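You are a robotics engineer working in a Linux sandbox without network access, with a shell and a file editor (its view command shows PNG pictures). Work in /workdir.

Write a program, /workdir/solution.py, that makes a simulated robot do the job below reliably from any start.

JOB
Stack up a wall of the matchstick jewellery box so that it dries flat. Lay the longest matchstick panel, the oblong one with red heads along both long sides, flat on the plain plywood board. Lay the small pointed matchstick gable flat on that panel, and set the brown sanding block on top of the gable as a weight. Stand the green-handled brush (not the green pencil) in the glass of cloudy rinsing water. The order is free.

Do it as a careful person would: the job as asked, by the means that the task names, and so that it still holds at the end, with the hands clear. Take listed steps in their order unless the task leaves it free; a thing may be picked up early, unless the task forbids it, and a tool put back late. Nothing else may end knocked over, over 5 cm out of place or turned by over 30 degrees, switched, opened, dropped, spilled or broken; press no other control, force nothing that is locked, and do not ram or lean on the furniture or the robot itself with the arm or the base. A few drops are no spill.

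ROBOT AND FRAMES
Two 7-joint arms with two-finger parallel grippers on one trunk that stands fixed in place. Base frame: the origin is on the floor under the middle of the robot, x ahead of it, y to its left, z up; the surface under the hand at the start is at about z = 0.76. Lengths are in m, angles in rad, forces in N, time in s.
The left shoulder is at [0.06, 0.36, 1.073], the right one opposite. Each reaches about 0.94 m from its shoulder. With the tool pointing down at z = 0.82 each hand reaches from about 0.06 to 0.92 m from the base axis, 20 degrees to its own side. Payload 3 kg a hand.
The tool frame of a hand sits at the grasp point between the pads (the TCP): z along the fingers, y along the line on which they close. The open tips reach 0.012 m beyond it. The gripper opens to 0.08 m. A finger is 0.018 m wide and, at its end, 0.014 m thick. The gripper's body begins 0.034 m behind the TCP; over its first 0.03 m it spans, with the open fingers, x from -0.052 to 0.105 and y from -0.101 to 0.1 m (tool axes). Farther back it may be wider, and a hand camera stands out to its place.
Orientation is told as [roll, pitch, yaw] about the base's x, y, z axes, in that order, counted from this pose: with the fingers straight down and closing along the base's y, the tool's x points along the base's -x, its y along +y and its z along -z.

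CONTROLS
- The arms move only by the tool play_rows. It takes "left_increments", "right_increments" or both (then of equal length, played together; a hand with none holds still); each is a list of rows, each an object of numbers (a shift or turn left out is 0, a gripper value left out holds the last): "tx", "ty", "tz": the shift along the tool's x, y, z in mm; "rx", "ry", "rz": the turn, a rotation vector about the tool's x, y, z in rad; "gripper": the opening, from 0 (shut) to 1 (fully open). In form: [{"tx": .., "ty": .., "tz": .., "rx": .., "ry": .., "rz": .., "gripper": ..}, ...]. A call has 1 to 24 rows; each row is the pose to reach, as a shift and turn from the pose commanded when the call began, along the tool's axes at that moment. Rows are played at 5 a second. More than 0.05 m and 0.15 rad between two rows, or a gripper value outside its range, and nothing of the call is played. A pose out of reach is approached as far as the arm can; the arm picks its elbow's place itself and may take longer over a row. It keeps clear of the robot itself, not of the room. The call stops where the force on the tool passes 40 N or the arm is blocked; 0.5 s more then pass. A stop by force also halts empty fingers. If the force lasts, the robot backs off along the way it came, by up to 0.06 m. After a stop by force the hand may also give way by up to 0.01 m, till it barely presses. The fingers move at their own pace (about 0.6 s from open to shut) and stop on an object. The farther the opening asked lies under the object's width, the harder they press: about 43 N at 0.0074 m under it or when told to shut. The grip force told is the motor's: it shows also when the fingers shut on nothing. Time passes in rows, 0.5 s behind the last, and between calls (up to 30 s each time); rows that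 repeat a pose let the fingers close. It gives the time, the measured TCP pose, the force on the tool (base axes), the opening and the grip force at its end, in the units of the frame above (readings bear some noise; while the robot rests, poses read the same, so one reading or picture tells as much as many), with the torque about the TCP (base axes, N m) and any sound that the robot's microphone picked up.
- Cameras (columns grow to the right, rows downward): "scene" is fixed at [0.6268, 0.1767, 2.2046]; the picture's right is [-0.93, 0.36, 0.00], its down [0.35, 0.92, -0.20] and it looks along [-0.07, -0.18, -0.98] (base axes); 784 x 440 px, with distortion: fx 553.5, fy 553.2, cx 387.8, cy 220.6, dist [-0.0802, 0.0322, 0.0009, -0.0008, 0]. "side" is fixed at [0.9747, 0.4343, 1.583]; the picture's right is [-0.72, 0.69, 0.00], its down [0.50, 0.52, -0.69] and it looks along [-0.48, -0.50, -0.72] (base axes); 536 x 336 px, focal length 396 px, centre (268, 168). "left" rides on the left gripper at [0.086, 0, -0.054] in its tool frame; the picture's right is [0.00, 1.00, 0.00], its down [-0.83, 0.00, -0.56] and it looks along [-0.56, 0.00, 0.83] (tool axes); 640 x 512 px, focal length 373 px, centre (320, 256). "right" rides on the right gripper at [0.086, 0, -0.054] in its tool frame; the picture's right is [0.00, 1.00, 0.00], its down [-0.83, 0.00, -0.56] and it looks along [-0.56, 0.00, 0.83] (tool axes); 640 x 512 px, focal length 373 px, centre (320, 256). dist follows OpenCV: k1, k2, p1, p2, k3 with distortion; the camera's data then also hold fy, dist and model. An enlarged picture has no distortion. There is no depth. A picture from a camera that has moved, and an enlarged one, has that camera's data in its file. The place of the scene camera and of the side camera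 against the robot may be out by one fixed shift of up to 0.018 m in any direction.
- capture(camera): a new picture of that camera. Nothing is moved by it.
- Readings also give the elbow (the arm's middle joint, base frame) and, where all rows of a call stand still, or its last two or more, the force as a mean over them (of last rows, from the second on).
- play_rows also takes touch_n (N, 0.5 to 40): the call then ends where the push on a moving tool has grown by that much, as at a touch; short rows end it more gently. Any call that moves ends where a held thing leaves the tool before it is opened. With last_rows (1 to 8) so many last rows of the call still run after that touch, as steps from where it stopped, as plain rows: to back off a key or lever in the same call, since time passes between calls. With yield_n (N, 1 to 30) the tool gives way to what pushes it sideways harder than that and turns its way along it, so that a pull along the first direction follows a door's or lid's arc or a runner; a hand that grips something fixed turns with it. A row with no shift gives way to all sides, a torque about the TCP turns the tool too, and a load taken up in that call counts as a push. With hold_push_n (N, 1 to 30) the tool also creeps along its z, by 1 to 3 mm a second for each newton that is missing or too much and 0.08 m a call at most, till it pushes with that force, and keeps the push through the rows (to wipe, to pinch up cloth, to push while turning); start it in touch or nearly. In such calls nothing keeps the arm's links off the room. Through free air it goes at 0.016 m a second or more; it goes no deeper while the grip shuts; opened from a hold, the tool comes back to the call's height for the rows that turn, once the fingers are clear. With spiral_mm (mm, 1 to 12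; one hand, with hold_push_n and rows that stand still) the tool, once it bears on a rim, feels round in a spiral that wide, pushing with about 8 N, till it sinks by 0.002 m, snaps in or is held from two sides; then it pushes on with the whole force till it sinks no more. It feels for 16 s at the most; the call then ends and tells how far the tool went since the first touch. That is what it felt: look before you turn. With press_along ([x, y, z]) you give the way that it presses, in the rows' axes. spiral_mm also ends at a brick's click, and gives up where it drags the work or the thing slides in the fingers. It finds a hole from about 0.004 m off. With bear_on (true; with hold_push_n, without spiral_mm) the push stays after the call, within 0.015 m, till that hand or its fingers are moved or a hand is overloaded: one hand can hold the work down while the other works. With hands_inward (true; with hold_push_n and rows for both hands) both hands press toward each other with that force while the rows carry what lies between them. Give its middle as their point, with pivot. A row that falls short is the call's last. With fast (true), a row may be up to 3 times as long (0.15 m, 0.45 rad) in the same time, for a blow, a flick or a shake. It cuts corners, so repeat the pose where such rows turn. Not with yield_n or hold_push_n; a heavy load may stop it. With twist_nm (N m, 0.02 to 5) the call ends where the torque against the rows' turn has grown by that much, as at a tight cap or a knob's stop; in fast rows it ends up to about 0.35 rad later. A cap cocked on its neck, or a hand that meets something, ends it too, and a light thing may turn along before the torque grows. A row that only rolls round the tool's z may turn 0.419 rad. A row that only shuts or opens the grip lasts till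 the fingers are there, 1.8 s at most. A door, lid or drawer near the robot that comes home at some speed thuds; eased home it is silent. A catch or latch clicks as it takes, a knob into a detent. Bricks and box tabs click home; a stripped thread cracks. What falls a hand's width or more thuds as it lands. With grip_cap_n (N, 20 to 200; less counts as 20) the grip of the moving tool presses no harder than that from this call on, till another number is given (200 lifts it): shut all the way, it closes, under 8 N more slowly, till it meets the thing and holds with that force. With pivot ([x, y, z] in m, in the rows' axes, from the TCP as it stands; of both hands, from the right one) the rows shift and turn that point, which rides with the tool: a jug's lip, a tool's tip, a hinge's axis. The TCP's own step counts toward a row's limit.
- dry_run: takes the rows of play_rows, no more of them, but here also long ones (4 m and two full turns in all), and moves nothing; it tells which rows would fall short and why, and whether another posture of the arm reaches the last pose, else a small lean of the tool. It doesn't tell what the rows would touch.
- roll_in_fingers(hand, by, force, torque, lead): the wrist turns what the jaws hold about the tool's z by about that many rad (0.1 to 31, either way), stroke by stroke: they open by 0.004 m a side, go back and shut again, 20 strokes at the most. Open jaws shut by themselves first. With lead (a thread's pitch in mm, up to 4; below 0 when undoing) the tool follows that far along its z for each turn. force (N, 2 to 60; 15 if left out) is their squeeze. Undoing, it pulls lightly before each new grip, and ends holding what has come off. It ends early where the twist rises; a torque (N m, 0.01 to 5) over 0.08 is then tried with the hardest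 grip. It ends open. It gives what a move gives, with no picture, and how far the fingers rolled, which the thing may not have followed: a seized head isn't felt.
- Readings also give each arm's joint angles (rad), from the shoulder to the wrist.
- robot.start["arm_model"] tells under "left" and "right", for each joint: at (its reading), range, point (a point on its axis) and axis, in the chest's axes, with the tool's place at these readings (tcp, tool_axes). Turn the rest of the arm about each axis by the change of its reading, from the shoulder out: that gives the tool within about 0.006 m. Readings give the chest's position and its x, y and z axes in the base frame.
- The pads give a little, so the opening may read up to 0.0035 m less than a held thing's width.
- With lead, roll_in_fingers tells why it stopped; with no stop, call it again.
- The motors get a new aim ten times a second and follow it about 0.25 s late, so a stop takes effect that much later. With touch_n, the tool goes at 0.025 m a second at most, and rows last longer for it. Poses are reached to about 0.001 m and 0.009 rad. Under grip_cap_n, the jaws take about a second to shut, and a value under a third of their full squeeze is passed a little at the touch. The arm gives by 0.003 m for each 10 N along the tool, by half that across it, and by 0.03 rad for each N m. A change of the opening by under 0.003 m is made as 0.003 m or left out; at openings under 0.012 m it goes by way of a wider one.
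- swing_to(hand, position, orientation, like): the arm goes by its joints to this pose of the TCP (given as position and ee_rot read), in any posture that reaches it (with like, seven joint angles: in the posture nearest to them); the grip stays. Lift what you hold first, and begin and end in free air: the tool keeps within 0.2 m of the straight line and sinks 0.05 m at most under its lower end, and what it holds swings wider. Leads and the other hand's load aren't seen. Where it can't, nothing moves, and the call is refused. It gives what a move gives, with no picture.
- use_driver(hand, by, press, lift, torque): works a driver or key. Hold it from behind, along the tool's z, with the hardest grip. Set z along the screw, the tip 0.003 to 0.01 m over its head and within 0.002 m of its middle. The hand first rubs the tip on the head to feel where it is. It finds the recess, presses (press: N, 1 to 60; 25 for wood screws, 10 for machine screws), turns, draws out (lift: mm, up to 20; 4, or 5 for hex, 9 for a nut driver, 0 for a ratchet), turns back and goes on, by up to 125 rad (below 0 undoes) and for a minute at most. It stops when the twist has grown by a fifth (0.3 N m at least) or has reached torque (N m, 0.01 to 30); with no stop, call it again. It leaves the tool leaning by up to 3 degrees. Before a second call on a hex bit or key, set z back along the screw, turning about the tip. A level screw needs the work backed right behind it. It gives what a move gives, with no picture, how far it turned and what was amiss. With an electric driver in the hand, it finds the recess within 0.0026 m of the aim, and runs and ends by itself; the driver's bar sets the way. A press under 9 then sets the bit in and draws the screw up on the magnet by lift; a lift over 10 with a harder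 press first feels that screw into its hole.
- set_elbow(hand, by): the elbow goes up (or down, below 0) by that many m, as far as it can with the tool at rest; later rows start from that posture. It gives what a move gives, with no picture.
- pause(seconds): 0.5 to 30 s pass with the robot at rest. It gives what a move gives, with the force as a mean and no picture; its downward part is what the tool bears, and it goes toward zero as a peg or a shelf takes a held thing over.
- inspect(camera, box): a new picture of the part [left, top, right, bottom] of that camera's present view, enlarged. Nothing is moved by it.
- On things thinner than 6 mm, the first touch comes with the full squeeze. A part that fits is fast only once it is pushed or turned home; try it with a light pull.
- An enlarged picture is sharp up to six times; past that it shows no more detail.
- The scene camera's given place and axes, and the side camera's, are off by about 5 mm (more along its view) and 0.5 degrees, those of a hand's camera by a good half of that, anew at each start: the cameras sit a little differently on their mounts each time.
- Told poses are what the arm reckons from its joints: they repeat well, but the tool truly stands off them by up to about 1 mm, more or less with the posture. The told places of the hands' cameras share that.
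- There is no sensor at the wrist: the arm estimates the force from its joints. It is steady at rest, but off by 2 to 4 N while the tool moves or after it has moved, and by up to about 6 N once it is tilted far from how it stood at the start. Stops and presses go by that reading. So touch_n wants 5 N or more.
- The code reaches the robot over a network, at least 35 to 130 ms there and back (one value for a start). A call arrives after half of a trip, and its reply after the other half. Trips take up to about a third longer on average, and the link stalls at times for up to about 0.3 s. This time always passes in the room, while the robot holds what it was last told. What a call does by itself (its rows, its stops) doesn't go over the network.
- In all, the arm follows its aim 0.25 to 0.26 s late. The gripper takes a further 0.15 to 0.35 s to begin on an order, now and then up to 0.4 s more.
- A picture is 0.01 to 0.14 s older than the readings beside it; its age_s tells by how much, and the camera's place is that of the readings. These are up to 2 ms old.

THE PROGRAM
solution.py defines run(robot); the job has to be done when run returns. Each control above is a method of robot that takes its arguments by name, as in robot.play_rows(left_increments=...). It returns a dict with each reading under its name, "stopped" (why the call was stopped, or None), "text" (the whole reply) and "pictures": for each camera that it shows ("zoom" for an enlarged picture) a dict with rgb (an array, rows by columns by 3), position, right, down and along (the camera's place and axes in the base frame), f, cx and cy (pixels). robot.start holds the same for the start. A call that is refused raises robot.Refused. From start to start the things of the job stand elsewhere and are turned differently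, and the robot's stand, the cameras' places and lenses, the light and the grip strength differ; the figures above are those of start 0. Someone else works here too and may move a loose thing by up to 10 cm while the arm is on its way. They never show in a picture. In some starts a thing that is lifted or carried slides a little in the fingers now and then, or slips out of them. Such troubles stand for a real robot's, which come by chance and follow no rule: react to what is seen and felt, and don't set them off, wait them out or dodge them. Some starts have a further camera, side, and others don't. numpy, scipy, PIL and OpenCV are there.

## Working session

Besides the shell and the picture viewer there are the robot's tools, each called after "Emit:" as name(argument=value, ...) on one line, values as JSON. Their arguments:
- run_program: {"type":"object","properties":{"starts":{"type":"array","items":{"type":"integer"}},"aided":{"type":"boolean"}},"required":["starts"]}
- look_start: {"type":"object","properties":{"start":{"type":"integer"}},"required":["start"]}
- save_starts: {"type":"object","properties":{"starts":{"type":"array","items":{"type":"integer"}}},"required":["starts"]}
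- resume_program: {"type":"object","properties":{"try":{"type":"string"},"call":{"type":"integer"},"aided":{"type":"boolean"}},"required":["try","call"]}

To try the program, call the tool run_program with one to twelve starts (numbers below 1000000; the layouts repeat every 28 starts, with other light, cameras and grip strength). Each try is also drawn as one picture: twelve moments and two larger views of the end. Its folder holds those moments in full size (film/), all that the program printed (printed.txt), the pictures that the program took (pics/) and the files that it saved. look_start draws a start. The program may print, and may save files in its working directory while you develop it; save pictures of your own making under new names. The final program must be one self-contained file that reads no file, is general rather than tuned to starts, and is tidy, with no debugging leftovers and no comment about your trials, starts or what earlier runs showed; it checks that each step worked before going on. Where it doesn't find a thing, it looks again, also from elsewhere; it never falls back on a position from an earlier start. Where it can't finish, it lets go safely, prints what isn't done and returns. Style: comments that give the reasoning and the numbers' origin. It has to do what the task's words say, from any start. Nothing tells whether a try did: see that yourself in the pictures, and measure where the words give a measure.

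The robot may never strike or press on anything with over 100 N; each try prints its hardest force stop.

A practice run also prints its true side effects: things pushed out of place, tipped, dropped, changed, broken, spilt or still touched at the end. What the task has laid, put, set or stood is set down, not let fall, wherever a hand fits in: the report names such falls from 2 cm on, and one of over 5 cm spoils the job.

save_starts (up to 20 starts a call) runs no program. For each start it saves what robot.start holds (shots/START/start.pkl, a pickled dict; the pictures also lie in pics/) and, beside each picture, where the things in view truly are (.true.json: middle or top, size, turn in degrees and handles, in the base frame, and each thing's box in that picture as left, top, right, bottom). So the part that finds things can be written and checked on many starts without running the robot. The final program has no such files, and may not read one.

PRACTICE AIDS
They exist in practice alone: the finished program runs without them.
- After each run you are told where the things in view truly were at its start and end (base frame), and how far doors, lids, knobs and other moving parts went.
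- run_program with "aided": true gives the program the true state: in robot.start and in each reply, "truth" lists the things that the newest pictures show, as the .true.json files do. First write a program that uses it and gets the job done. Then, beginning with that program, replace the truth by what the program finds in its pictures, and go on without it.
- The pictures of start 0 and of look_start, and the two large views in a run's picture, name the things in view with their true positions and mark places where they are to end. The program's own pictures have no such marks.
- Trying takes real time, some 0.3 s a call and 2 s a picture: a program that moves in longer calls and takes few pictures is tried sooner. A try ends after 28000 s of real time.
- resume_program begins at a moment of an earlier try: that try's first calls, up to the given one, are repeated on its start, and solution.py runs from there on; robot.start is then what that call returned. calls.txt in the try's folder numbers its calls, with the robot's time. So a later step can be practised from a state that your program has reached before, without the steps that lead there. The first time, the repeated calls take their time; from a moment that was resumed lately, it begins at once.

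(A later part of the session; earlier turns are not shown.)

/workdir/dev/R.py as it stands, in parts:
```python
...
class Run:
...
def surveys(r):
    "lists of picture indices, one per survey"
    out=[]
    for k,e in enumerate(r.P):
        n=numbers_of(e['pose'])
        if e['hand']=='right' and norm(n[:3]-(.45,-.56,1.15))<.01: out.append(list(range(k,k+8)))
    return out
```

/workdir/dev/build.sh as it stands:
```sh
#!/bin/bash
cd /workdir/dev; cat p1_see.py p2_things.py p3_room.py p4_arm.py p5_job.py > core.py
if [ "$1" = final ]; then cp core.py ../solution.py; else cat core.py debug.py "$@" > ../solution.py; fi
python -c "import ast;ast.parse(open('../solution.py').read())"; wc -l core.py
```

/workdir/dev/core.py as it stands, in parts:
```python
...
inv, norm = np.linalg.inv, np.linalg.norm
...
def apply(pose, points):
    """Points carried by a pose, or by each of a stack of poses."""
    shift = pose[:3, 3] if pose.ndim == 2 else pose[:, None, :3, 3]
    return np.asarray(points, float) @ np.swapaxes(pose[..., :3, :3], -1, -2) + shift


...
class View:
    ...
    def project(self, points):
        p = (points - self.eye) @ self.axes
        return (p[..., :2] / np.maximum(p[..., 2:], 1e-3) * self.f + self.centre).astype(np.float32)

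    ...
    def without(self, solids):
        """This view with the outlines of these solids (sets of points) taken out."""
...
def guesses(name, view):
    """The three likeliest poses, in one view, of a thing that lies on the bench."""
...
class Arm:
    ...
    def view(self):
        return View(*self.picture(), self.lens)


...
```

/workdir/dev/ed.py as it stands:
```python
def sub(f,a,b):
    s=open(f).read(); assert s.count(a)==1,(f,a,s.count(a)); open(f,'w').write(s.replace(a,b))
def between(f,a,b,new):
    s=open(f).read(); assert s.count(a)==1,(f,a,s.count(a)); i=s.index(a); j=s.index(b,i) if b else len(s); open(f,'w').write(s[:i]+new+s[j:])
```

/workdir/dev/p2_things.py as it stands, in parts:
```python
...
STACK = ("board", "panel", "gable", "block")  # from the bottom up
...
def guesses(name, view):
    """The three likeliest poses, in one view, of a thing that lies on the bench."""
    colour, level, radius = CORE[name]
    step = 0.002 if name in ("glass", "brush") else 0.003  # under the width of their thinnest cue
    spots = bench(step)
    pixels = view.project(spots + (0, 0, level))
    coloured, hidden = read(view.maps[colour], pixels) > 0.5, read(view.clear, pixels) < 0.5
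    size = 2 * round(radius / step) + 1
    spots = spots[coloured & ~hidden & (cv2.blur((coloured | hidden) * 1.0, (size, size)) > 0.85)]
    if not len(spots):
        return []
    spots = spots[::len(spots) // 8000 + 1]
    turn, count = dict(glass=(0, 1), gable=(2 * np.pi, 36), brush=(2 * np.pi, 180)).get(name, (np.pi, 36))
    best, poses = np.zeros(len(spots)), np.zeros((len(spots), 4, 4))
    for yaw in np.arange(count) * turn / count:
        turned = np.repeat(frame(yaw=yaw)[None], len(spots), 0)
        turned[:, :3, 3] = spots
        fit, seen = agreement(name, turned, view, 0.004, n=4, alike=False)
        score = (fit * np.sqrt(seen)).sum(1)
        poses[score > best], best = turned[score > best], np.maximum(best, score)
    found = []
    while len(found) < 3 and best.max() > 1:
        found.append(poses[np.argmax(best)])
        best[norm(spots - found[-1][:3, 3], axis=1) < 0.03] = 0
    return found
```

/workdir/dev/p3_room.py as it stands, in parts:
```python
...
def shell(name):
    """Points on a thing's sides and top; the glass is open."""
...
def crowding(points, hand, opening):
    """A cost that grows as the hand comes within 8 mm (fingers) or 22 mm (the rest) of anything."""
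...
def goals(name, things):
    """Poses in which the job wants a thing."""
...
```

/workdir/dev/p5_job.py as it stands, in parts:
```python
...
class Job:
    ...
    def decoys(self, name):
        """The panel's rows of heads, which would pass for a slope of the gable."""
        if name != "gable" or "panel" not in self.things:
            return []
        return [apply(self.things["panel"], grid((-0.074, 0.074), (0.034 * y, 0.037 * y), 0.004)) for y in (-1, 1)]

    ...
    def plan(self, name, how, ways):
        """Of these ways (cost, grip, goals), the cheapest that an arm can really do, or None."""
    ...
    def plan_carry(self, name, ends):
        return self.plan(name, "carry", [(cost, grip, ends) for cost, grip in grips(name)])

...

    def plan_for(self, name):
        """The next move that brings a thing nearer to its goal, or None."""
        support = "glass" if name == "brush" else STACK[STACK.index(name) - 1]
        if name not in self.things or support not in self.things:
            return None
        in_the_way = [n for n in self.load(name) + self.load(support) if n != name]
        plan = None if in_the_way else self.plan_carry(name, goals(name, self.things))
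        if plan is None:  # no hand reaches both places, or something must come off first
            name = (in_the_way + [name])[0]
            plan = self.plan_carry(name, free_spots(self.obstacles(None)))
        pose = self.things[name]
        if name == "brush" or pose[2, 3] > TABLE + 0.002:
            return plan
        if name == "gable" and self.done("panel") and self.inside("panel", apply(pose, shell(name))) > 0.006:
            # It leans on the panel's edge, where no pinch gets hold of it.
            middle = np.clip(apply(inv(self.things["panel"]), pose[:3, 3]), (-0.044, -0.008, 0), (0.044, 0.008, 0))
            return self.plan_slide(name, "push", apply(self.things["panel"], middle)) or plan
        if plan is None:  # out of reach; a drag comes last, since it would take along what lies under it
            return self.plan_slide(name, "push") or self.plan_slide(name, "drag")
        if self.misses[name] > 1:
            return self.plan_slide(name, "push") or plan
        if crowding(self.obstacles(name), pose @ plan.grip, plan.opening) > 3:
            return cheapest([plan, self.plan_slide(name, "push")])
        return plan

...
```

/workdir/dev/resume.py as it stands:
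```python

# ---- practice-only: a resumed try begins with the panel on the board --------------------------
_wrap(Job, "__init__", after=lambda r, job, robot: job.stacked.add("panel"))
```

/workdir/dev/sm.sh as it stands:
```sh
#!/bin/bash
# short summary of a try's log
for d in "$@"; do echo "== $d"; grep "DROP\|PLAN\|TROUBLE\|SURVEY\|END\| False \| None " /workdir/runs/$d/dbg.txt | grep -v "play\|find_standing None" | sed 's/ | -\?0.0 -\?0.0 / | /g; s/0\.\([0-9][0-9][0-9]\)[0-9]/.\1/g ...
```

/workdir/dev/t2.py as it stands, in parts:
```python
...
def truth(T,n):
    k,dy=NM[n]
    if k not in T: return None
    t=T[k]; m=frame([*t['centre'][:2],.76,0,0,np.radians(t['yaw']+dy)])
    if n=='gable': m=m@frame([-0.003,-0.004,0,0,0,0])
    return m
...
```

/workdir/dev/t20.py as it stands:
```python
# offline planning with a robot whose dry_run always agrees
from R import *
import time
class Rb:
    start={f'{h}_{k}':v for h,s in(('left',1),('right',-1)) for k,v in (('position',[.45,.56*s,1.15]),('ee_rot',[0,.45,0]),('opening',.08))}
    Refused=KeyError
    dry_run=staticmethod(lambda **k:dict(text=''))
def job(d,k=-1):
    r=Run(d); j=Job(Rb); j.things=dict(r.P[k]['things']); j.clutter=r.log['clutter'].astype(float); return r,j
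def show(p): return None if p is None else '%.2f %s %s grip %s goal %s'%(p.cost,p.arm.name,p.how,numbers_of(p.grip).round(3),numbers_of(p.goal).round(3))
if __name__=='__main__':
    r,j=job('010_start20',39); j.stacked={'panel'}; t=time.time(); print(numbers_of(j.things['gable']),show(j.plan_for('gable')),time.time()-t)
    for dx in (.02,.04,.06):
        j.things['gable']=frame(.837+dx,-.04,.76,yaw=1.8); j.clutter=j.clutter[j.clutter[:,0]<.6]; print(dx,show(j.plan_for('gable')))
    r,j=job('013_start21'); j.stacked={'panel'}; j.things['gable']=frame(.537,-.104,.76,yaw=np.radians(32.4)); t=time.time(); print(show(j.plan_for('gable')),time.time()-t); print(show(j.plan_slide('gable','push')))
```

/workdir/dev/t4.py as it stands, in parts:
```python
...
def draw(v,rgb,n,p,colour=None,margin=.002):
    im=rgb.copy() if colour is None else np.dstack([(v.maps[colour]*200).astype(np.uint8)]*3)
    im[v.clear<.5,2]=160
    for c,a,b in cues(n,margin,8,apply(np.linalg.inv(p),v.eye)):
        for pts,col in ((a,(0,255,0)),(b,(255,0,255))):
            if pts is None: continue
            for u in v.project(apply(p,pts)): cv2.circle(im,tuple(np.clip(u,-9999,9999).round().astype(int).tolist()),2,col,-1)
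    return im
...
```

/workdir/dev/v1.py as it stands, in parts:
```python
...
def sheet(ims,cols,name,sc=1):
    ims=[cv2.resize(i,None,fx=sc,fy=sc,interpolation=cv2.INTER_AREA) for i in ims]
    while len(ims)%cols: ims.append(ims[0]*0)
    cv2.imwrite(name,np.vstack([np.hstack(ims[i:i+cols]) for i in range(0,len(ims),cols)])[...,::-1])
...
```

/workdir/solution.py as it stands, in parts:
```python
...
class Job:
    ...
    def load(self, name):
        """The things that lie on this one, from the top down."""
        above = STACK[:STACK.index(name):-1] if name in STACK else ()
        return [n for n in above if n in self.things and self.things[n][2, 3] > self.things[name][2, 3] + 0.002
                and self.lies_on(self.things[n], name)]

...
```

```bash
cd /workdir/dev && ./sm.sh 016_start17; ./sm.sh 017_start18 | head -24; sed -n 1,70p ../runs/017_start18/dbg.txt | cut -c1-200 | grep -v "picture" | head -50; cat R.py
```

```text
== 016_start17
 220.2 SURVEY
 252.4   find board 0 None true [0.455, 0.068, 0.762] yaw 117 tilt 0
 269.3 PLAN gable carry 3.30 left grip [.000 .007 .012 | 180.0] goal [.461 .065 .769 | 117.1]
 269.3 PLAN gable push 0.52 right grip [.000 -.039 .012 | -88.8] goal [.469 .073 .760 | 115.9]
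 297.8 SURVEY
 325.8   find gable 0.004 None true [0.482, 0.084, 0.771] yaw -244 tilt 0
 325.8   find gable 0 None true [0.482, 0.084, 0.771] yaw -244 tilt 0
 368.9   find gable 0.004 None true [0.482, 0.084, 0.771] yaw -244 tilt 0
 368.9   find gable 0 None true [0.482, 0.084, 0.771] yaw -244 tilt 0
 388.7 PLAN brush carry 0.53 right grip [-.050 .000 .012 | 0.0] goal [.379 -.184 .856 | 0.0 62.0 0.0]
 445.5 SURVEY
 479.3 PLAN gable carry 0.09 left grip [.000 .007 .012 | 180.0] goal [.461 .065 .769 | 117.1]
 512.5 PLAN block carry 0.12 left grip [.000 .000 .020 | 180.0] goal [.458 .071 .772 | 120.1]
 551.3 SURVEY
 585.9 END cpu 37
== 017_start18
 458.5 SURVEY
 487.8   find board 0 None true [0.575, -0.152, 0.762] yaw -171 tilt 0
 509.4 PLAN gable carry 6.04 left grip [.000 .007 .012 | 180.0] goal [.580 -.153 .769 | 98.3]
 509.4 PLAN brush carry 0.82 right grip [-.050 .000 .012 | 0.0] goal [.366 -.242 .856 | 0.0 62.0 0.0]
 574.2 PLAN gable carry 6.04 left grip [.000 .007 .012 | 180.0] goal [.580 -.153 .769 | 98.3]
 591.1 TROUBLE the left arm was stopped: stopped in row 5 (left hand): the force on the tool changed by as much as was asked; the commanded pose now l
 605.5 SURVEY
 634.7 PLAN gable carry 6.08 right grip [.000 .007 .012 | 0.0] goal [.580 -.153 .769 | 98.3]
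 648.6 TROUBLE the right arm was stopped: stopped in row 5 (right hand): the force on the tool changed by as much as was asked; the commanded pose now
 657.1 SURVEY
 686.3 PLAN gable carry 6.37 left grip [.000 .007 .012 | 0.0] goal [.572 -.154 .769 | -81.7]
 705.4 TROUBLE the left arm was stopped: stopped in row 5 (left hand): the force on the tool changed by as much as was asked; the commanded pose now l
 717.0 SURVEY
 746.4 PLAN gable carry 6.49 right grip [.000 .007 .012 | 180.0] goal [.572 -.154 .769 | -81.7]
 768.7 TROUBLE the right arm was stopped: stopped in row 5 (right hand): the force on the tool changed by as much as was asked; the commanded pose now
 784.5 SURVEY
 814.1 PLAN gable carry 7.17 left grip [.000 .007 .013 | 0.0 4.6 180.0] goal [.580 -.153 .769 | 98.3]
 836.2 TROUBLE the left arm was stopped: stopped in row 5 (left hand): the force on the tool changed by as much as was asked; the commanded pose now l
 850.2 SURVEY
 879.4 PLAN gable carry 7.21 right grip [.000 .007 .013 | 0.0 4.6 0.0] goal [.580 -.153 .769 | 98.3]
 894.8 TROUBLE the right arm was stopped: stopped in row 5 (right hand): the force on the tool changed by as much as was asked; the commanded pose now
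 903.4 SURVEY
 932.6 PLAN gable carry 7.43 left grip [.000 .007 .013 | 0.0 -4.6 0.0] goal [.572 -.154 .769 | -81.7]
 458.5 SURVEY
 487.8   find glass 0 [0.3955 -0.2427 0.7600 | 0.0 0.0 0.0] true [0.395, -0.243, 0.803] yaw -147 tilt 0
 487.8   find_standing None true [0.695, -0.319, 0.764] yaw 3 tilt 0
 487.8   find brush 0 [0.6943 -0.3182 0.7600 | 0.0 0.0 2.9] true [0.695, -0.319, 0.764] yaw 3 tilt 0
 487.8   find block 0 [0.5928 -0.2034 0.7600 | 0.0 0.0 9.2] true [0.592, -0.209, 0.781] yaw 13 tilt 10
 487.8   find gable 0.004 [0.5791 -0.1590 0.7640 | 0.0 0.0 9.6] true [0.58, -0.151, 0.771] yaw 8 tilt 0
 487.8   find gable 0 [0.5791 -0.1590 0.7640 | 0.0 0.0 9.6] true [0.58, -0.151, 0.771] yaw 8 tilt 0
 487.8   find panel 0.004 [0.5761 -0.1538 0.7640 | 0.0 0.0 8.3] true [0.576, -0.152, 0.767] yaw 8 tilt 0
 487.8   find panel 0 [0.5761 -0.1538 0.7640 | 0.0 0.0 8.3] true [0.576, -0.152, 0.767] yaw 8 tilt 0
 487.8   find board 0 None true [0.575, -0.152, 0.762] yaw -171 tilt 0
 505.6   check glass True [0.3953 -0.2427 0.7600 | 0.0 0.0 0.0] d [-0.2  0.   0.   0.   0.   0. ] [0.88 1.   0.85] [1. 1. 1.] true [0.395, -0.243, 0.803] yaw -147 tilt 0
 509.4   undone ['gable', 'block', 'brush'] clutter 130920 [array([ 0.001, -0.002, -0.   ]), array([ 0.002, -0.   , -0.005])]
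 509.4 PLAN gable carry 6.04 left grip [0.0000 0.0073 0.0125 | 0.0 0.0 180.0] goal [0.5801 -0.1532 0.7690 | 0.0 0.0 98.3]
 509.4 PLAN brush carry 0.82 right grip [-0.0500 0.0000 0.0125 | 0.0 0.0 0.0] goal [0.3669 -0.2427 0.8562 | 0.0 62.0 0.0]
 515.8   check brush True [0.6943 -0.3190 0.7600 | 0.0 0.0 2.6] d [ 0.  -0.7  0.   0.   0.  -0.3] [0.93 1.   0.78] [1. 1. 1.] true [0.695, -0.319, 0.764] yaw 3 tilt 0
 520.8   check brush True [0.6935 -0.3188 0.7600 | 0.0 0.0 3.1] d [-0.8  0.3  0.   0.   0.   0.5] [0.86 1.  ] [1. 1.] true [0.695, -0.319, 0.764] yaw 3 tilt 0
 525.6   play right [0.6443 -0.3217 0.7723 | 0.0 0.2 2.9] op 0.0195 0.0 [1.0, 0.1, 2.4] {'touch_n': 5} stopped in row 13 (r
 528.9   play right [0.6442 -0.3217 0.7725 | -0.4 -0.2 2.9] op 0.0050 34.9 [0.9, 0.4, 2.5] {'grip_cap_n': 40} None
 528.9   check brush True [0.6938 -0.3188 0.7600 | 0.0 0.0 3.2] d [0.2 0.  0.  0.  0.  0.2] [0.79 1.  ] [0.22 0.33] true [0.695, -0.319, 0.764] yaw 3 tilt 0
 528.9   grip [-0.0497 -0.0002 0.0125 | -0.4 -0.2 -0.3] HELD brush mid [51.  0. -9.] yaw 0 tilt 0 op 0.0050
 528.9   route [0.6442 -0.3217 0.8025 | -0.4 -0.2 2.9] [0.4749 -0.3404 0.9970 | -0.7 30.8 1.2] [0.3353 -0.2429 0.9970 | -0.9 61.8 -0.6]
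 547.1    HELD brush mid [51.  0. -9.] yaw 0 tilt 62 op 0.0050
 547.1   glass from the side [-1.   0.   3.5] [0.922 0.947 0.684] [1.    1.    0.906]
 547.1   grip [-0.0502 -0.0002 0.0121 | -0.4 -0.1 -0.3] true [0.352, -0.243, 0.948] yaw 0 tilt 62 [0.3489 -0.2428 0.9474 | 0.6 61.8 0.2]
 548.6    HELD brush mid [51. -0. -9.] yaw -0 tilt 62 op 0.0050
 548.6   grip [-0.0504 -0.0002 0.0116 | -0.4 -0.1 -0.3] true [0.35, -0.243, 0.948] yaw -1 tilt 62 [0.3475 -0.2425 0.9475 | -0.2 62.1 -0.0]
 551.4    HELD brush mid [52.  0. -9.] yaw -0 tilt 62 op 0.0047
 551.4   grip [-0.0509 -0.0002 0.0118 | -0.4 -0.2 -0.3] true [0.356, -0.243, 0.907] yaw -1 tilt 62 [0.3527 -0.2428 0.9065 | -0.2 62.3 -0.0]
 558.2   play right [0.3525 -0.2433 0.9059 | -1.1 62.1 -0.6] op 0.0297 0.0 [-2.1, 0.7, 4.6] {} None
 559.9   find_standing [0.3649 -0.2427 0.8438 | 0.0 54.0 0.0] true [0.367, -0.245, 0.846] yaw 1 tilt 54
 574.2 PLAN gable carry 6.04 left grip [0.0000 0.0073 0.0125 | 0.0 0.0 180.0] goal [0.5801 -0.1532 0.7690 | 0.0 0.0 98.3]
 586.2   check gable True [0.5764 -0.1549 0.7690 | 0.0 0.0 8.8] d [-2.   4.5  0.   0.   0.  -0.8] [0.95 0.95] [0.95 0.95] true [0.58, -0.151, 0.771] yaw 8 tilt 0
 591.1   play left [0.5765 -0.1487 0.8129 | 0.3 0.2 -171.0] op 0.0660 0.0 [1.4, 0.7, 1.8] {'touch_n': 8} stopped in row 5 (le
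 591.1 TROUBLE the left arm was stopped: stopped in row 5 (left hand): the force on the tool changed by as much as was asked; the commanded pose now lies on the row's line, as far along as the tool go
 593.1   play left [0.5761 -0.1489 0.8128 | 0.3 0.2 -171.0] op 0.0660 0.0 [1.0, 0.8, 1.6] {} None
 605.5 SURVEY
 634.7   check glass True [0.3953 -0.2422 0.7600 | 0.0 0.0 0.0] d [0.  0.5 0.  0.  0.  0. ] [0.67 0.87 0.8 ] [1. 1. 1.] true [0.395, -0.243, 0.803] yaw -147 tilt 0
 634.7   find_standing [0.3649 -0.2427 0.8438 | 0.0 54.0 0.0] true [0.367, -0.245, 0.846] yaw 1 tilt 54
 634.7   check block True [0.5913 -0.2114 0.7600 | 0.0 0.0 12.1] d [-2.8 -7.7  0.   0.   0.   2.9] [0.5  0.99 0.97] [1. 1. 1.] true [0.592, -0.211, 0.78] yaw 11 tilt 10
 634.7   find gable 0 [0.5786 -0.1560 0.7690 | 0.0 0.0 9.6] true [0.579, -0.151, 0.771] yaw 8 tilt 0
 634.7   undone ['gable', 'block'] clutter 126659 [array([ 0.001, -0.002, -0.   ]), array([ 0.002, -0.   , -0.005])]
 634.7 PLAN gable carry 6.08 right grip [0.0000 0.0073 0.0125 | 0.0 0.0 0.0] goal [0.5801 -0.1532 0.7690 | 0.0 0.0 98.3]
 643.7   check gable True [0.5771 -0.1547 0.7690 | 0.0 0.0 8.4] d [-1.3  1.5  0.   0.   0.  -1.2] [0.94 0.95] [0.95 0.95] true [0.579, -0.151, 0.771] yaw 8 tilt 0
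import sys,glob,pickle
exec(open('/workdir/dev/core.py').read())
np.set_printoptions(suppress=True,linewidth=200,precision=3,legacy='1.25')
def sheet(ims,cols,name='s.png',sc=1):
    ims=[cv2.resize(i,None,fx=sc,fy=sc,interpolation=cv2.INTER_AREA) for i in ims]
    while len(ims)%cols: ims.append(ims[0]*0)
    cv2.imwrite('/workdir/dev/'+name,np.vstack([np.hstack(ims[i:i+cols]) for i in range(0,len(ims),cols)])[...,::-1])
NM=dict(board=('plywood base',0),panel=('long matchstick panel',5.3),gable=('matchstick gable',12.4-90),block=('sanding block',0),brush=('glue brush',0),glass=('rinsing glass',0))
class Run:
    def __init__(s,d):
        s.log=pickle.load(open(glob.glob(f'/workdir/runs/{d}/log.pkl')[0],'rb')); s.P=s.log['pics']
        s.lens={h:Lens([s.pic(i) for i in [i for i,e in enumerate(s.P) if e['hand']==h][:4]]) for h in ('left','right')}
    def pic(s,i): return {**s.P[i]['pic'],'rgb':cv2.imdecode(s.P[i]['pic']['rgb'],1)}
    def view(s,i): e=s.P[i]; return View(s.pic(i),e['pose'],e['opening'],s.lens[e['hand']])
    def truth(s,i,n):
        k,dy=NM[n];t=s.P[i]['truth'].get(k) or s.P[7]['truth'][k]; m=frame(*t['centre'][:2],.76,yaw=np.radians(t['yaw']+dy))
        return m@frame(-0.003,-0.004) if n=='gable' else m
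    def draw(s,i,n=None,p=None,colour=None,v=None,margin=.002):
        v=v or s.view(i); im=s.pic(i)['rgb'].copy() if colour is None else np.dstack([(v.maps[colour]*200).astype(np.uint8)]*3)
        cv2.drawContours(im,cv2.findContours((v.clear<.5).astype(np.uint8),cv2.RETR_LIST,1)[0],-1,(0,80,255),1)
        if n:
            if p is None: p=s.P[i+1]['things'][n]
            for c,a,b in cues(n,margin,8,apply(inv(p),v.eye),p[2,3]<.762):
                for pts,col in ((a,(0,255,255)),(b,(255,0,255))):
                    if pts is None: continue
                    for u in v.project(apply(p,pts)): cv2.circle(im,tuple(np.clip(u,-9999,9999).round().astype(int).tolist()),1,col,-1)
        cv2.putText(im,str(i),(5,25),0,.8,(255,0,0),2)
        return im
def watch(r): return [k for k,e in enumerate(r.P) if abs(abs(np.degrees(numbers_of(e['pose'])[5]))-90)<35 and e['pose'][2,3]>1.03]
def surveys(r):
    "lists of picture indices, one per survey"
    out=[]
    for k,e in enumerate(r.P):
        n=numbers_of(e['pose'])
        if e['hand']=='right' and norm(n[:3]-(.45,-.56,1.15))<.01: out.append(list(range(k,k+8)))
    return out
```

```bash
cd /workdir/dev && grep -v "play" ../runs/016_start17/dbg.txt | sed -n 1,75p | cut -c1-190 | grep -v picture; cat > t21.py <<'EOF'
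from t20 import *
r=Run('016_start17'); S=surveys(r); print(S)
idx=S[1]
j=Job(Rb); j.things=dict(r.P[idx[-1]+1]['things']); print(j.things.keys())
t=r.truth(idx[-1],'gable'); t[2,3]=.769
ims=[]
for i in idx+list(range(idx[-1]+1,idx[-1]+11)):
    v=r.view(i); u=v.project(t[:3,3])
    if not(0<u[0]<640 and 0<u[1]<512): continue
    p,fit,seen=j.fit('gable',t,v); g=guesses('gable',v.without(j.decoys('gable')))
    print(i,fit.round(2),seen.round(2),[round(norm(x[:2,3]-t[:2,3]),3) for x in g])
    im=r.draw(i,'gable',p,v=v.without(j.decoys('gable'))); x,y=np.clip(u.astype(int)-80,0,(480,352)); ims.append(cv2.resize(im[y:y+160,x:x+160],None,fx=2,fy=2))
sheet(ims,4)
EOF
python t21.py
```

```text
 220.2 SURVEY
 252.4   find glass 0 [0.4075 -0.1860 0.7600 | 0.0 0.0 0.0] true [0.406, -0.183, 0.803] yaw -129 tilt 0
 252.4   find_standing None true [0.666, -0.222, 0.764] yaw -19 tilt 0
 252.4   find brush 0 [0.6654 -0.2265 0.7600 | 0.0 0.0 -19.2] true [0.666, -0.222, 0.764] yaw -19 tilt 0
 252.4   find block 0 [0.5125 0.4597 0.7600 | 0.0 0.0 169.9] true [0.512, 0.459, 0.775] yaw -10 tilt 0
 252.4   find gable 0 [0.4958 0.0870 0.7600 | 0.0 0.0 115.9] true [0.493, 0.089, 0.769] yaw -246 tilt 19
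 252.4   find panel 0.004 [0.4577 0.0633 0.7640 | 0.0 0.0 117.1] true [0.454, 0.068, 0.767] yaw -63 tilt 0
 252.4   find panel 0 [0.4577 0.0633 0.7640 | 0.0 0.0 117.1] true [0.454, 0.068, 0.767] yaw -63 tilt 0
 252.4   find board 0 None true [0.455, 0.068, 0.762] yaw 117 tilt 0
 265.2   check glass True [0.4075 -0.1837 0.7600 | 0.0 0.0 0.0] d [0.  2.3 0.  0.  0.  0. ] [1.   1.   0.91] [1. 1. 1.] true [0.406, -0.183, 0.803] yaw -129 tilt 0
 269.3   undone ['gable', 'block', 'brush'] clutter 77313 [array([-0.001, -0.001, -0.   ]), array([ 0.001, -0.003,  0.004])]
 269.3 PLAN gable carry 3.30 left grip [0.0000 0.0073 0.0125 | 0.0 0.0 180.0] goal [0.4612 0.0651 0.7690 | 0.0 0.0 117.1]
 269.3 PLAN gable push 0.52 right grip [0.0009 -0.0397 0.0125 | 0.0 0.0 -88.8] goal [0.4691 0.0733 0.7600 | 0.0 0.0 115.9]
 297.8 SURVEY
 325.8   check glass True [0.4080 -0.1862 0.7600 | 0.0 0.0 0.0] d [ 0.5 -2.5  0.   0.   0.   0. ] [0.99 0.99 0.58] [1. 1. 1.] true [0.406, -0.183, 0.803] yaw -129 tilt 0
 325.8   find_standing None true [0.666, -0.222, 0.764] yaw -19 tilt 0
 325.8   find brush 0 [0.6652 -0.2264 0.7600 | 0.0 0.0 -19.2] true [0.666, -0.222, 0.764] yaw -19 tilt 0
 325.8   check block True [0.5120 0.4585 0.7600 | 0.0 0.0 169.6] d [ 0.2  1.2  0.   0.   0.  -0.3] [0.98 1.   1.  ] [0.92 0.5  0.88] true [0.512, 0.459, 0.775] yaw -10 tilt 0
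 325.8   find gable 0.004 None true [0.482, 0.084, 0.771] yaw -244 tilt 0
 325.8   find gable 0 None true [0.482, 0.084, 0.771] yaw -244 tilt 0
 325.8   check panel True [0.4555 0.0670 0.7640 | 0.0 0.0 117.3] d [4.3 0.2 0.  0.  0.  0.2] [0.76 1.   0.93] [1. 1. 1.] true [0.454, 0.067, 0.767] yaw -63 tilt 0
 368.9   check glass True [0.4063 -0.1860 0.7600 | 0.0 0.0 0.0] d [-1.3 -2.3  0.   0.   0.   0. ] [0.71 1.   0.84] [1. 1. 1.] true [0.406, -0.183, 0.803] yaw -129 tilt 0
 368.9   find_standing None true [0.666, -0.222, 0.764] yaw -19 tilt 0
 368.9   find brush 0 [0.6652 -0.2264 0.7600 | 0.0 0.0 -19.2] true [0.666, -0.222, 0.764] yaw -19 tilt 0
 368.9   check block True [0.5122 0.4585 0.7600 | 0.0 0.0 169.4] d [ 0.   1.2  0.   0.   0.  -0.5] [1.   1.   0.97] [1. 1. 1.] true [0.512, 0.459, 0.775] yaw -10 tilt 0
 368.9   find gable 0.004 None true [0.482, 0.084, 0.771] yaw -244 tilt 0
 368.9   find gable 0 None true [0.482, 0.084, 0.771] yaw -244 tilt 0
 368.9   check panel True [0.4550 0.0670 0.7640 | 0.0 0.0 116.7] d [ 4.5  0.8  0.   0.   0.  -0.4] [0.75 1.   0.93] [1. 1. 1.] true [0.454, 0.067, 0.767] yaw -63 tilt 0
 384.6   check glass True [0.4075 -0.1840 0.7600 | 0.0 0.0 0.0] d [ 0.  -0.3  0.   0.   0.   0. ] [1.   1.   0.89] [1. 1. 1.] true [0.406, -0.183, 0.803] yaw -129 tilt 0
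 388.7   undone ['gable', 'block', 'brush'] clutter 68490 [array([-0.001, -0.001, -0.   ]), array([ 0.001, -0.003,  0.004])]
 388.7 PLAN brush carry 0.53 right grip [-0.0500 0.0000 0.0125 | 0.0 0.0 0.0] goal [0.3792 -0.1840 0.8562 | 0.0 62.0 0.0]
 394.8   check brush True [0.6652 -0.2217 0.7600 | 0.0 0.0 -19.2] d [-1.5  4.5  0.   0.   0.   0. ] [0.99 1.   0.9 ] [1. 1. 1.] true [0.666, -0.222, 0.764] yaw -19 tilt 0
 399.7   check brush True [0.6647 -0.2204 0.7600 | 0.0 0.0 -18.8] d [-1.   1.   0.   0.   0.   0.5] [1. 1.] [1. 1.] true [0.666, -0.222, 0.764] yaw -19 tilt 0
 407.4   check brush True [0.6658 -0.2208 0.7600 | 0.0 0.0 -18.6] d [1.2 0.  0.  0.  0.  0.2] [0.91 1.  ] [0.19 0.33] true [0.666, -0.222, 0.764] yaw -19 tilt 0
 407.4   grip [-0.0516 -0.0002 0.0121 | -0.1 0.2 -0.0] HELD brush mid [52. -1. -8.] yaw -0 tilt 0 op 0.0048
 407.4   route [0.6169 -0.2045 0.8021 | -0.1 0.2 -18.7] [0.4913 -0.0647 0.9985 | -0.1 31.2 -9.4] [0.3463 -0.1842 0.9985 | -0.2 62.2 -0.1]
 424.9    HELD brush mid [53.  1. -9.] yaw 1 tilt 62 op 0.0047
 424.9   glass from the side [-1.5  0.   1. ] [0.909 0.9   0.669] [1.   1.   0.91]
 424.9   grip [-0.0529 -0.0002 0.0091 | -0.1 -0.7 -0.0] true [0.363, -0.183, 0.948] yaw 1 tilt 62 [0.3622 -0.1840 0.9480 | -0.3 62.9 -0.0]
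 426.3    HELD brush mid [53.  2. -8.] yaw 2 tilt 61 op 0.0047
 426.3   grip [-0.0526 -0.0002 0.0091 | -0.1 -0.7 -0.0] true [0.361, -0.183, 0.948] yaw 2 tilt 61 [0.3596 -0.1843 0.9475 | 0.2 62.1 0.1]
[[0, 1, 2, 3, 4, 5, 6, 7], [9, 10, 11, 12, 13, 14, 15, 16], [36, 37, 38, 39, 40, 41, 42, 43], [54, 55, 56, 57, 58, 59, 60, 61]]
dict_keys(['glass', 'block', 'panel', 'board', 'brush'])
11 [0.99 0.98] [0.4  0.65] [0.722, 0.745]
12 [0.91 0.86] [0.74 0.73] []
14 [0.9 0. ] [0.3 0. ] [0.71, 0.696, 0.649]
15 [1.   0.93] [0.1 0.5] [0.007, 0.376]
16 [0.75 0.41] [0.74 0.7 ] [0.377]
21 [0.98 0.94] [0.78 0.79] []
22 [ 0.96 -0.  ] [0.71 0.  ] [0.069, 0.005, 0.377]
26 [0.94 0.86] [0.73 0.79] [0.071]
```

View /workdir/dev/s.png

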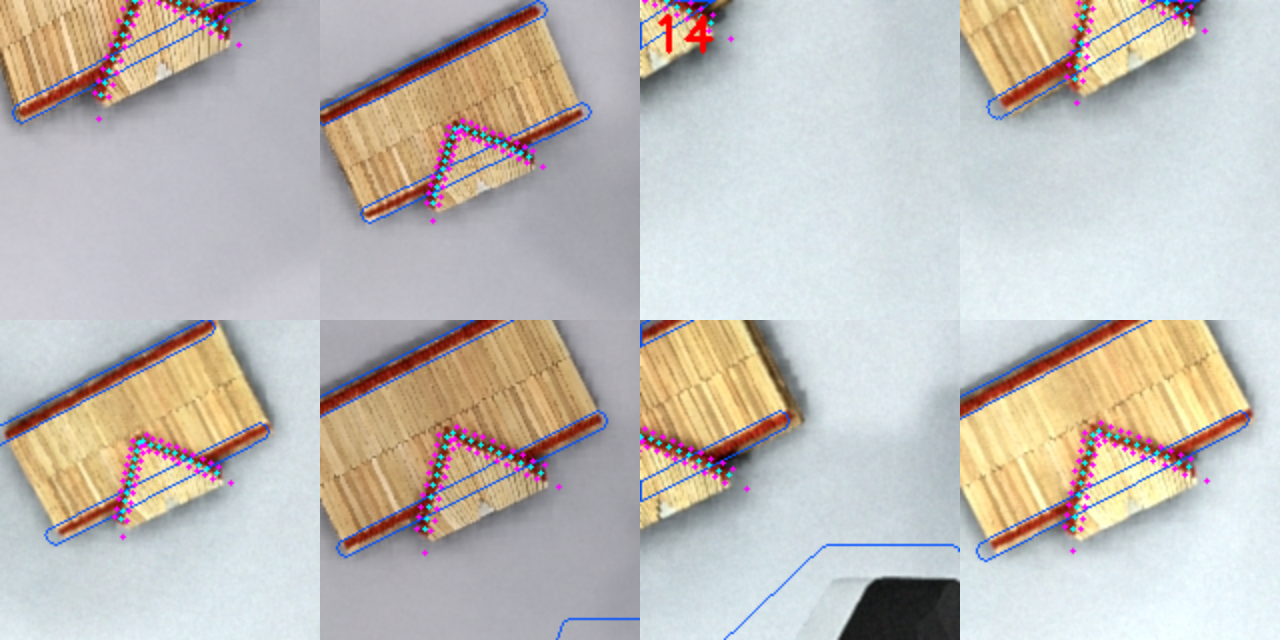

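```bash
cd /workdir/dev && cat > e8.py <<'EOF'
from ed import *
sub('p2_things.py','spots[coloured & ~hidden & (cv2.blur','spots[coloured & (cv2.blur')
f='p5_job.py'
sub(f,'''        plan = None if in_the_way else self.plan_carry(name, goals(name, self.things))
        if plan is None:  # no hand reaches both places, or something must come off first
''','''        plan = None if in_the_way else self.plan_carry(name, goals(name, self.things))
        if plan:
            in_the_way = self.hindrances(plan)
        if plan is None or in_the_way:  # no hand reaches both places, or something must go first
''')
sub(f,'''    def plan_for(self, name):''','''    def hindrances(self, plan):
        """Things that belong higher up in the stack and now lie where the hand would touch them."""
        later = STACK[STACK.index(plan.name) + 1:] if plan.name in STACK else ()
        hands = (self.things[plan.name] @ plan.grip, plan.goal @ plan.grip)
        return [n for n in later if n in self.things
                and max(crowding(apply(self.things[n], shell(n)), hand, plan.opening) for hand in hands) > 3]

    def plan_for(self, name):''')
EOF
python e8.py && ./build.sh resume.py && python t21.py && cat t19.py
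```

```text
1233 core.py
[[0, 1, 2, 3, 4, 5, 6, 7], [9, 10, 11, 12, 13, 14, 15, 16], [36, 37, 38, 39, 40, 41, 42, 43], [54, 55, 56, 57, 58, 59, 60, 61]]
dict_keys(['glass', 'block', 'panel', 'board', 'brush'])
11 [0.99 0.98] [0.4  0.65] [0.002, 0.722, 0.745]
12 [0.91 0.86] [0.74 0.73] [0.005]
14 [0.9 0. ] [0.3 0. ] [0.004, 0.71, 0.696]
15 [1.   0.93] [0.1 0.5] [0.004, 0.376, 0.036]
16 [0.75 0.41] [0.74 0.7 ] [0.002, 0.377]
21 [0.98 0.94] [0.78 0.79] [0.002]
22 [ 0.96 -0.  ] [0.71 0.  ] [0.007, 0.069, 0.377]
26 [0.94 0.86] [0.73 0.79] [0.002, 0.071]
# false scores of the lifted cue sets, and the search through Job.find
from R import *
class Rb: start={f'{h}_{k}':v for h in('left','right') for k,v in (('position',[0,0,1]),('ee_rot',[0,0,0]),('opening',.08))}
r=Run('012_start20'); idx=surveys(r)[3]; j=Job(Rb); j.things=dict(r.P[idx[0]]['things'])
print(numbers_of(j.find('gable',[r.view(i) for i in idx])))
for d in ['009_start3','009_start6','010_start7','010_start8','010_start9','010_start10','010_start12','010_start19','010_start22','012_start11','012_start13','012_start14','012_start15']:
    r=Run(d); V=[r.view(i) for i in range(8)]; out=[]
    for name in STACK[1:]:
        tm=r.truth(7,name); T=[0];F=[(0,0)]
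        for v in V:
            for c in guesses(name,v):
                p,fit,seen=refine(name,raised(c,.004),v); q=np.maximum(fit,0).prod()*seen.mean()**2
                if norm((p-tm)[:2,3])<.012: T.append(q)
                else: F.append((round(q,2),p[:2,3].round(2).tolist()))
        out.append('%s %.2f F%s'%(name,max(T),max(F,key=lambda f:f[0])))
    print(d,*out,flush=True)
```

Emit:
resume_program(try="013_start18", call=207, aided=true)

```text
start 18: the program ran to its end; ended at 924 s after 241 calls; force stops 0; side effects: none; picture: runs/018_start18/film.png
truly, at the start (base frame, m): long matchstick panel middle [0.667, 0.014, 0.763], turned -47.0 degrees; plywood base middle [0.575, -0.152, 0.762], turned -171.0 degrees; matchstick gable middle [0.791, -0.165, 0.762], turned 146.0 degrees; sanding block middle [0.462, 0.018, 0.775], turned 140.0 degrees; glue brush middle [0.695, -0.319, 0.764], turned 3.0 degrees; water glass top [0.395, -0.243, 0.769], turned -147.0 degrees; varnish brush middle [0.702, -0.394, 0.766], turned -4.0 degrees; rinsing glass middle [0.395, -0.243, 0.803], turned -147.0 degrees; paint brush middle [0.696, -0.443, 0.765], turned 7.0 degrees; glue dish middle [0.855, -0.355, 0.773], turned -90.0 degrees; varnish jar lid middle [0.825, -0.535, 0.807], turned -110.0 degrees; card strip middle [0.701, -0.068, 0.76], its own corners [[0.665, -0.054, 0.76], [0.67, -0.091, 0.76], [0.737, -0.083, 0.76], [0.733, -0.046, 0.76]], 100% lying open; varnish jar middle [0.825, -0.535, 0.785], turned -110.0 degrees; match middle [0.616, 0.251, 0.761], turned -66.0 degrees; match middle [0.63, 0.24, 0.761], turned -71.0 degrees; match middle [0.626, 0.256, 0.764], turned 33.0 degrees
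truly, at the end (base frame, m): long matchstick panel middle [0.576, -0.151, 0.767], turned 3.0 degrees; plywood base middle [0.575, -0.152, 0.762], turned -171.0 degrees; matchstick gable middle [0.579, -0.155, 0.771], turned 85.0 degrees; sanding block middle [0.577, -0.158, 0.787], turned 8.0 degrees; glue brush middle [0.367, -0.245, 0.846], turned 2.0 degrees; water glass top [0.395, -0.243, 0.769], turned -147.0 degrees; spray bottle trigger middle [0.776, -0.707, 0.985], turned to -0.0 degrees (shut 0.0, open 20.0); matchbox middle [0.64, 0.565, 0.767], turned -87.0 degrees; purple matchbox tray middle [0.64, 0.565, 0.764], slid to 0.0 (shut 0.0, open 0.04); matchbox middle [0.635, 0.48, 0.767], turned -96.0 degrees; green matchbox tray middle [0.635, 0.48, 0.764], slid to 0.0 (shut 0.0, open 0.04)
truly, parts that move: spray bottle trigger turns from 0 (shut) to 20 (open) degrees: -0 at the start, -0 to -0 on the way, -0 at the end; blue matchbox tray slides from 0 (shut) to 40 (open) mm: 0 at the start, 0 to 0 on the way, 0 at the end; press wheel turns from 0 (shut) to 1440 (open) degrees: 0 at the start, 0 to 0 on the way, 0 at the end; tweezer leg turns from 0 (shut) to 4 (open) degrees: -0 at the start, -0 to -0 on the way, -0 at the end; purple matchbox tray slides from 0 (shut) to 40 (open) mm: 0 at the start, 0 to 0 on the way, 0 at the end; green matchbox tray slides from 0 (shut) to 40 (open) mm: 0 at the start, 0 to 0 on the way, 0 at the end; desk fan vanes turns from 0 (shut) to 180 (open) degrees: 0 at the start, 0 to 0 on the way, 0 at the end
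Trying again: the right arm does not get where it should.
Trying again: the right arm was stopped: stopped in row 8 (right hand): the held thing left the tool; the commanded pose is now the measured one.
Trying again: the left arm does not get where it should.
All done.
```

```bash
cd /workdir/dev && ./sm.sh 018_start18; grep -B7 -A2 "TROUBLE" ../runs/018_start18/dbg.txt | cut -c1-230
```

```text
== 018_start18
 458.5 SURVEY
 487.8   find panel 0.004 None true [0.576, -0.152, 0.767] yaw 8 tilt 0
 487.8   find panel 0 None true [0.576, -0.152, 0.767] yaw 8 tilt 0
 487.8   find board 0 None true [0.575, -0.152, 0.762] yaw -171 tilt 0
 513.1 TROUBLE the right arm does not get where it should
 513.1 SURVEY
 547.4   find board 0 None true [0.575, -0.152, 0.762] yaw -171 tilt 0
 562.2 PLAN gable carry 6.04 left grip [.000 .007 .012 | 180.0] goal [.580 -.153 .769 | 98.3]
 562.2 PLAN block carry 7.53 right grip [.000 .000 .020 | 0.0] goal [.560 .000 .760 | 60.0]
 562.2 PLAN block push None
 562.2 PLAN brush carry 0.82 right grip [-.050 .000 .012 | 0.0] goal [.367 -.243 .856 | 0.0 62.0 0.0]
 628.1 PLAN gable carry 6.04 left grip [.000 .007 .012 | 180.0] goal [.580 -.153 .769 | 98.3]
 628.1 PLAN block carry 7.53 right grip [.000 .000 .020 | 0.0] goal [.560 .000 .760 | 60.0]
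 628.1 PLAN block push None
 667.2 PLAN gable carry 0.31 right grip [.000 .007 .012 | 0.0] goal [.576 -.158 .769 | 8.3]
 698.7 PLAN block carry 0.24 right grip [.000 .000 .020 | 0.0] goal [.576 -.158 .772 | 7.9]
 723.8 TROUBLE the right arm was stopped: stopped in row 8 (right hand): the held thing left the tool; the commanded pose is now the measured one
 733.8 SURVEY
 763.0 PLAN block carry 0.36 left grip [.000 .000 .020 | 180.0] goal [.576 -.158 .772 | 7.9]
 794.5 TROUBLE the left arm does not get where it should
 822.4 SURVEY
 851.7 PLAN block carry 0.80 right grip [.010 .000 .020 | 0.0] goal [.576 -.158 .772 | 7.9]
 889.0 SURVEY
 924.4 END cpu 41
 487.8   find gable 0 [0.5789 -0.1587 0.7640 | 0.0 0.0 9.6] true [0.58, -0.151, 0.771] yaw 8 tilt 0
 487.8   find panel 0.004 None true [0.576, -0.152, 0.767] yaw 8 tilt 0
 487.8   find panel 0 None true [0.576, -0.152, 0.767] yaw 8 tilt 0
 487.8   find board 0 None true [0.575, -0.152, 0.762] yaw -171 tilt 0
 504.0   picture 8 right [0.4492 -0.3998 1.0606 | 0.1 34.3 0.3]
 507.0   picture 9 right [0.6400 -0.5397 1.0995 | -0.1 26.1 -0.2]
 510.2   picture 10 right [0.7196 -0.2801 1.0603 | -0.1 16.9 0.0]
 513.1 TROUBLE the right arm does not get where it should
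 513.1 SURVEY
 519.4   picture 11 right [0.4499 -0.5595 1.1500 | -0.4 25.9 -0.0]
--
 710.0   check block True [0.5555 0.0012 0.7600 | 0.0 0.0 60.0] d [ 0.5 -0.5  0.   0.   0.  -0.3] [1. 1. 1.] [1. 1. 1.] true [0.555, 0.001, 0.775] yaw 60 tilt 0
 719.1   play right [0.5560 0.0015 0.7810 | -0.2 0.3 59.6] op 0.0620 27.7 [1.2, -0.6, 1.6] {'grip_cap_n': 30} None
 719.1   picture 40 right [0.5560 0.0015 0.7810 | -0.2 0.3 59.6]
 719.1   check block True [0.5557 0.0005 0.7600 | 0.0 0.0 59.7] d [-0.5 -0.5  0.   0.   0.  -0.3] [1. 1. 1.] [0.38 0.5  0.62] true [0.556, 0.001, 0.775] yaw 60 tilt 0
 719.1   grip [0.0010 0.0002 0.0210 | -0.2 0.3 -0.2] HELD block mid [-0. -0. -6.] yaw 0 tilt 0 op 0.0620
 719.1   route [0.5560 0.0015 0.8110 | -0.2 0.3 59.6] [0.6371 -0.1503 0.8150 | -0.2 0.3 7.7] [0.5776 -0.1584 0.8150 | -0.2 0.3 7.7]
 723.8   play right [0.5895 -0.0620 0.8123 | 0.2 0.1 38.2] op 0.0380 0.0 [2.0, 1.0, -0.2] {} stopped in row 8 (right hand): the held thing left the tool; the commanded pose is now the measured one
 723.8 TROUBLE the right arm was stopped: stopped in row 8 (right hand): the held thing left the tool; the commanded pose is now the measured one
 726.7   play right [0.5896 -0.0621 0.8124 | 0.2 0.0 38.2] op 0.0795 0.0 [1.6, 0.8, -0.2] {} None
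 733.8 SURVEY
--
 779.2   picture 50 left [0.5790 -0.0366 0.8244 | -0.0 -0.1 -131.1]
 779.2   check block True [0.5791 -0.0368 0.7600 | 0.0 0.0 49.0] d [-0.3 -0.2  0.   0.   0.  -0. ] [0.86 0.99 0.93] [1. 1. 1.] true [0.58, -0.036, 0.775] yaw 49 tilt 0
 788.3   play left [0.5797 -0.0370 0.7805 | 0.0 0.4 -131.1] op 0.0620 27.7 [2.0, 0.4, 2.5] {'grip_cap_n': 30} None
 788.3   picture 51 left [0.5797 -0.0370 0.7805 | 0.0 0.4 -131.1]
 788.3   check block True [0.5796 -0.0362 0.7600 | 0.0 0.0 49.2] d [ 0.8 -0.   0.   0.   0.   0.3] [0.81 1.   0.98] [0.37 0.5  0.79] true [0.581, -0.036, 0.775] yaw 49 tilt 0
 788.3   grip [-0.0005 -0.0005 0.0205 | 0.0 0.4 179.7] HELD block mid [-2.  0. -6.] yaw 0 tilt 0 op 0.0620
 788.3   route [0.5797 -0.0370 0.8105 | 0.0 0.4 -131.1] [0.4942 -0.0760 0.8145 | 0.0 0.4 -151.8] [0.5167 -0.1673 0.8145 | 0.0 0.4 -172.4] [0.5761 -0.1594 0.8145 | 0.0 0.4 -172.4]
 794.5 TROUBLE the left arm does not get where it should
 794.5   route [0.4990 -0.0965 0.8145 | 0.3 0.5 -156.6] [0.5036 -0.0187 0.8145 | 0.1 0.5 -144.0] [0.5792 -0.0376 0.8105 | 0.0 0.4 -131.4] [0.5792 -0.0376 0.8105 | 0.0 0.4 -131.4]
 800.2   picture 52 left [0.5796 -0.0373 0.8101 | 0.3 0.2 -131.4]
```

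```bash
cd /workdir/dev && awk '($2>505 && $2<514) || ($2>786 && $2<796)' ../runs/018_start18/calls.txt; ls ../runs/018_start18; cat > probe.py <<'EOF'

def run(robot):
    print(robot.start["text"])
    for k in ("left_joint angles", "right_joint angles", "left_elbow", "right_elbow"): print(k, robot.start.get(k))
EOF
cp probe.py ../solution.py; python - <<'EOF'
import pickle,glob
s=pickle.load(open(glob.glob('/workdir/shots/*/start.pkl')[0],'rb'))
for j in s['arm_model']['left']['joints'] if 'joints' in s['arm_model']['left'] else s['arm_model']['left'].items(): print(j)
EOF
```

```text
228 507.0 s play_rows
229 507.2 s capture
230 510.2 s play_rows
231 510.4 s capture
232 513.1 s play_rows
373 788.3 s play_rows
374 788.5 s capture
375 790.9 s play_rows
376 793.2 s play_rows
377 794.5 s play_rows
calls.txt
dbg.txt
film
film.png
log.pkl
pics
printed.txt
solution.py
('at', [0.13352, -0.11502, 0.10664, 2.41013, 0.01606, 0.84544, 0.22846])
('range', [[-2.86234, 2.86234], [-1.72788, 1.72788], [-2.86234, 2.86234], [0.10472, 3.03687], [-2.86234, 2.86234], [-0.57596, 3.12414], [-3.64774, 2.07694]])
('point', [[0.06, 0.36, 0.0], [0.06, 0.36, 0.0], [0.0241, 0.3648, 0.3139], [0.1037, 0.3453, 0.3233], [0.4366, 0.2664, 0.1304], [0.4366, 0.2664, 0.1304], [0.5224, 0.2465, 0.0235]])
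('axis', [[0.0, 0.0, -1.0], [0.1331, 0.9911, 0.0], [0.1137, -0.0153, -0.9934], [0.2372, 0.9714, 0.0122], [-0.7291, 0.1697, 0.6631], [0.2268, 0.9739, 0.0002], [-0.0005, -0.0001, 1.0]])
('slides', [False, False, False, False, False, False, False])
('tcp', [0.5224, 0.2465, -0.0765])
('tool_axes', [[-1.0, 0.0004, -0.0005], [0.0004, 1.0, 0.0001], [0.0005, 0.0001, -1.0]])
```

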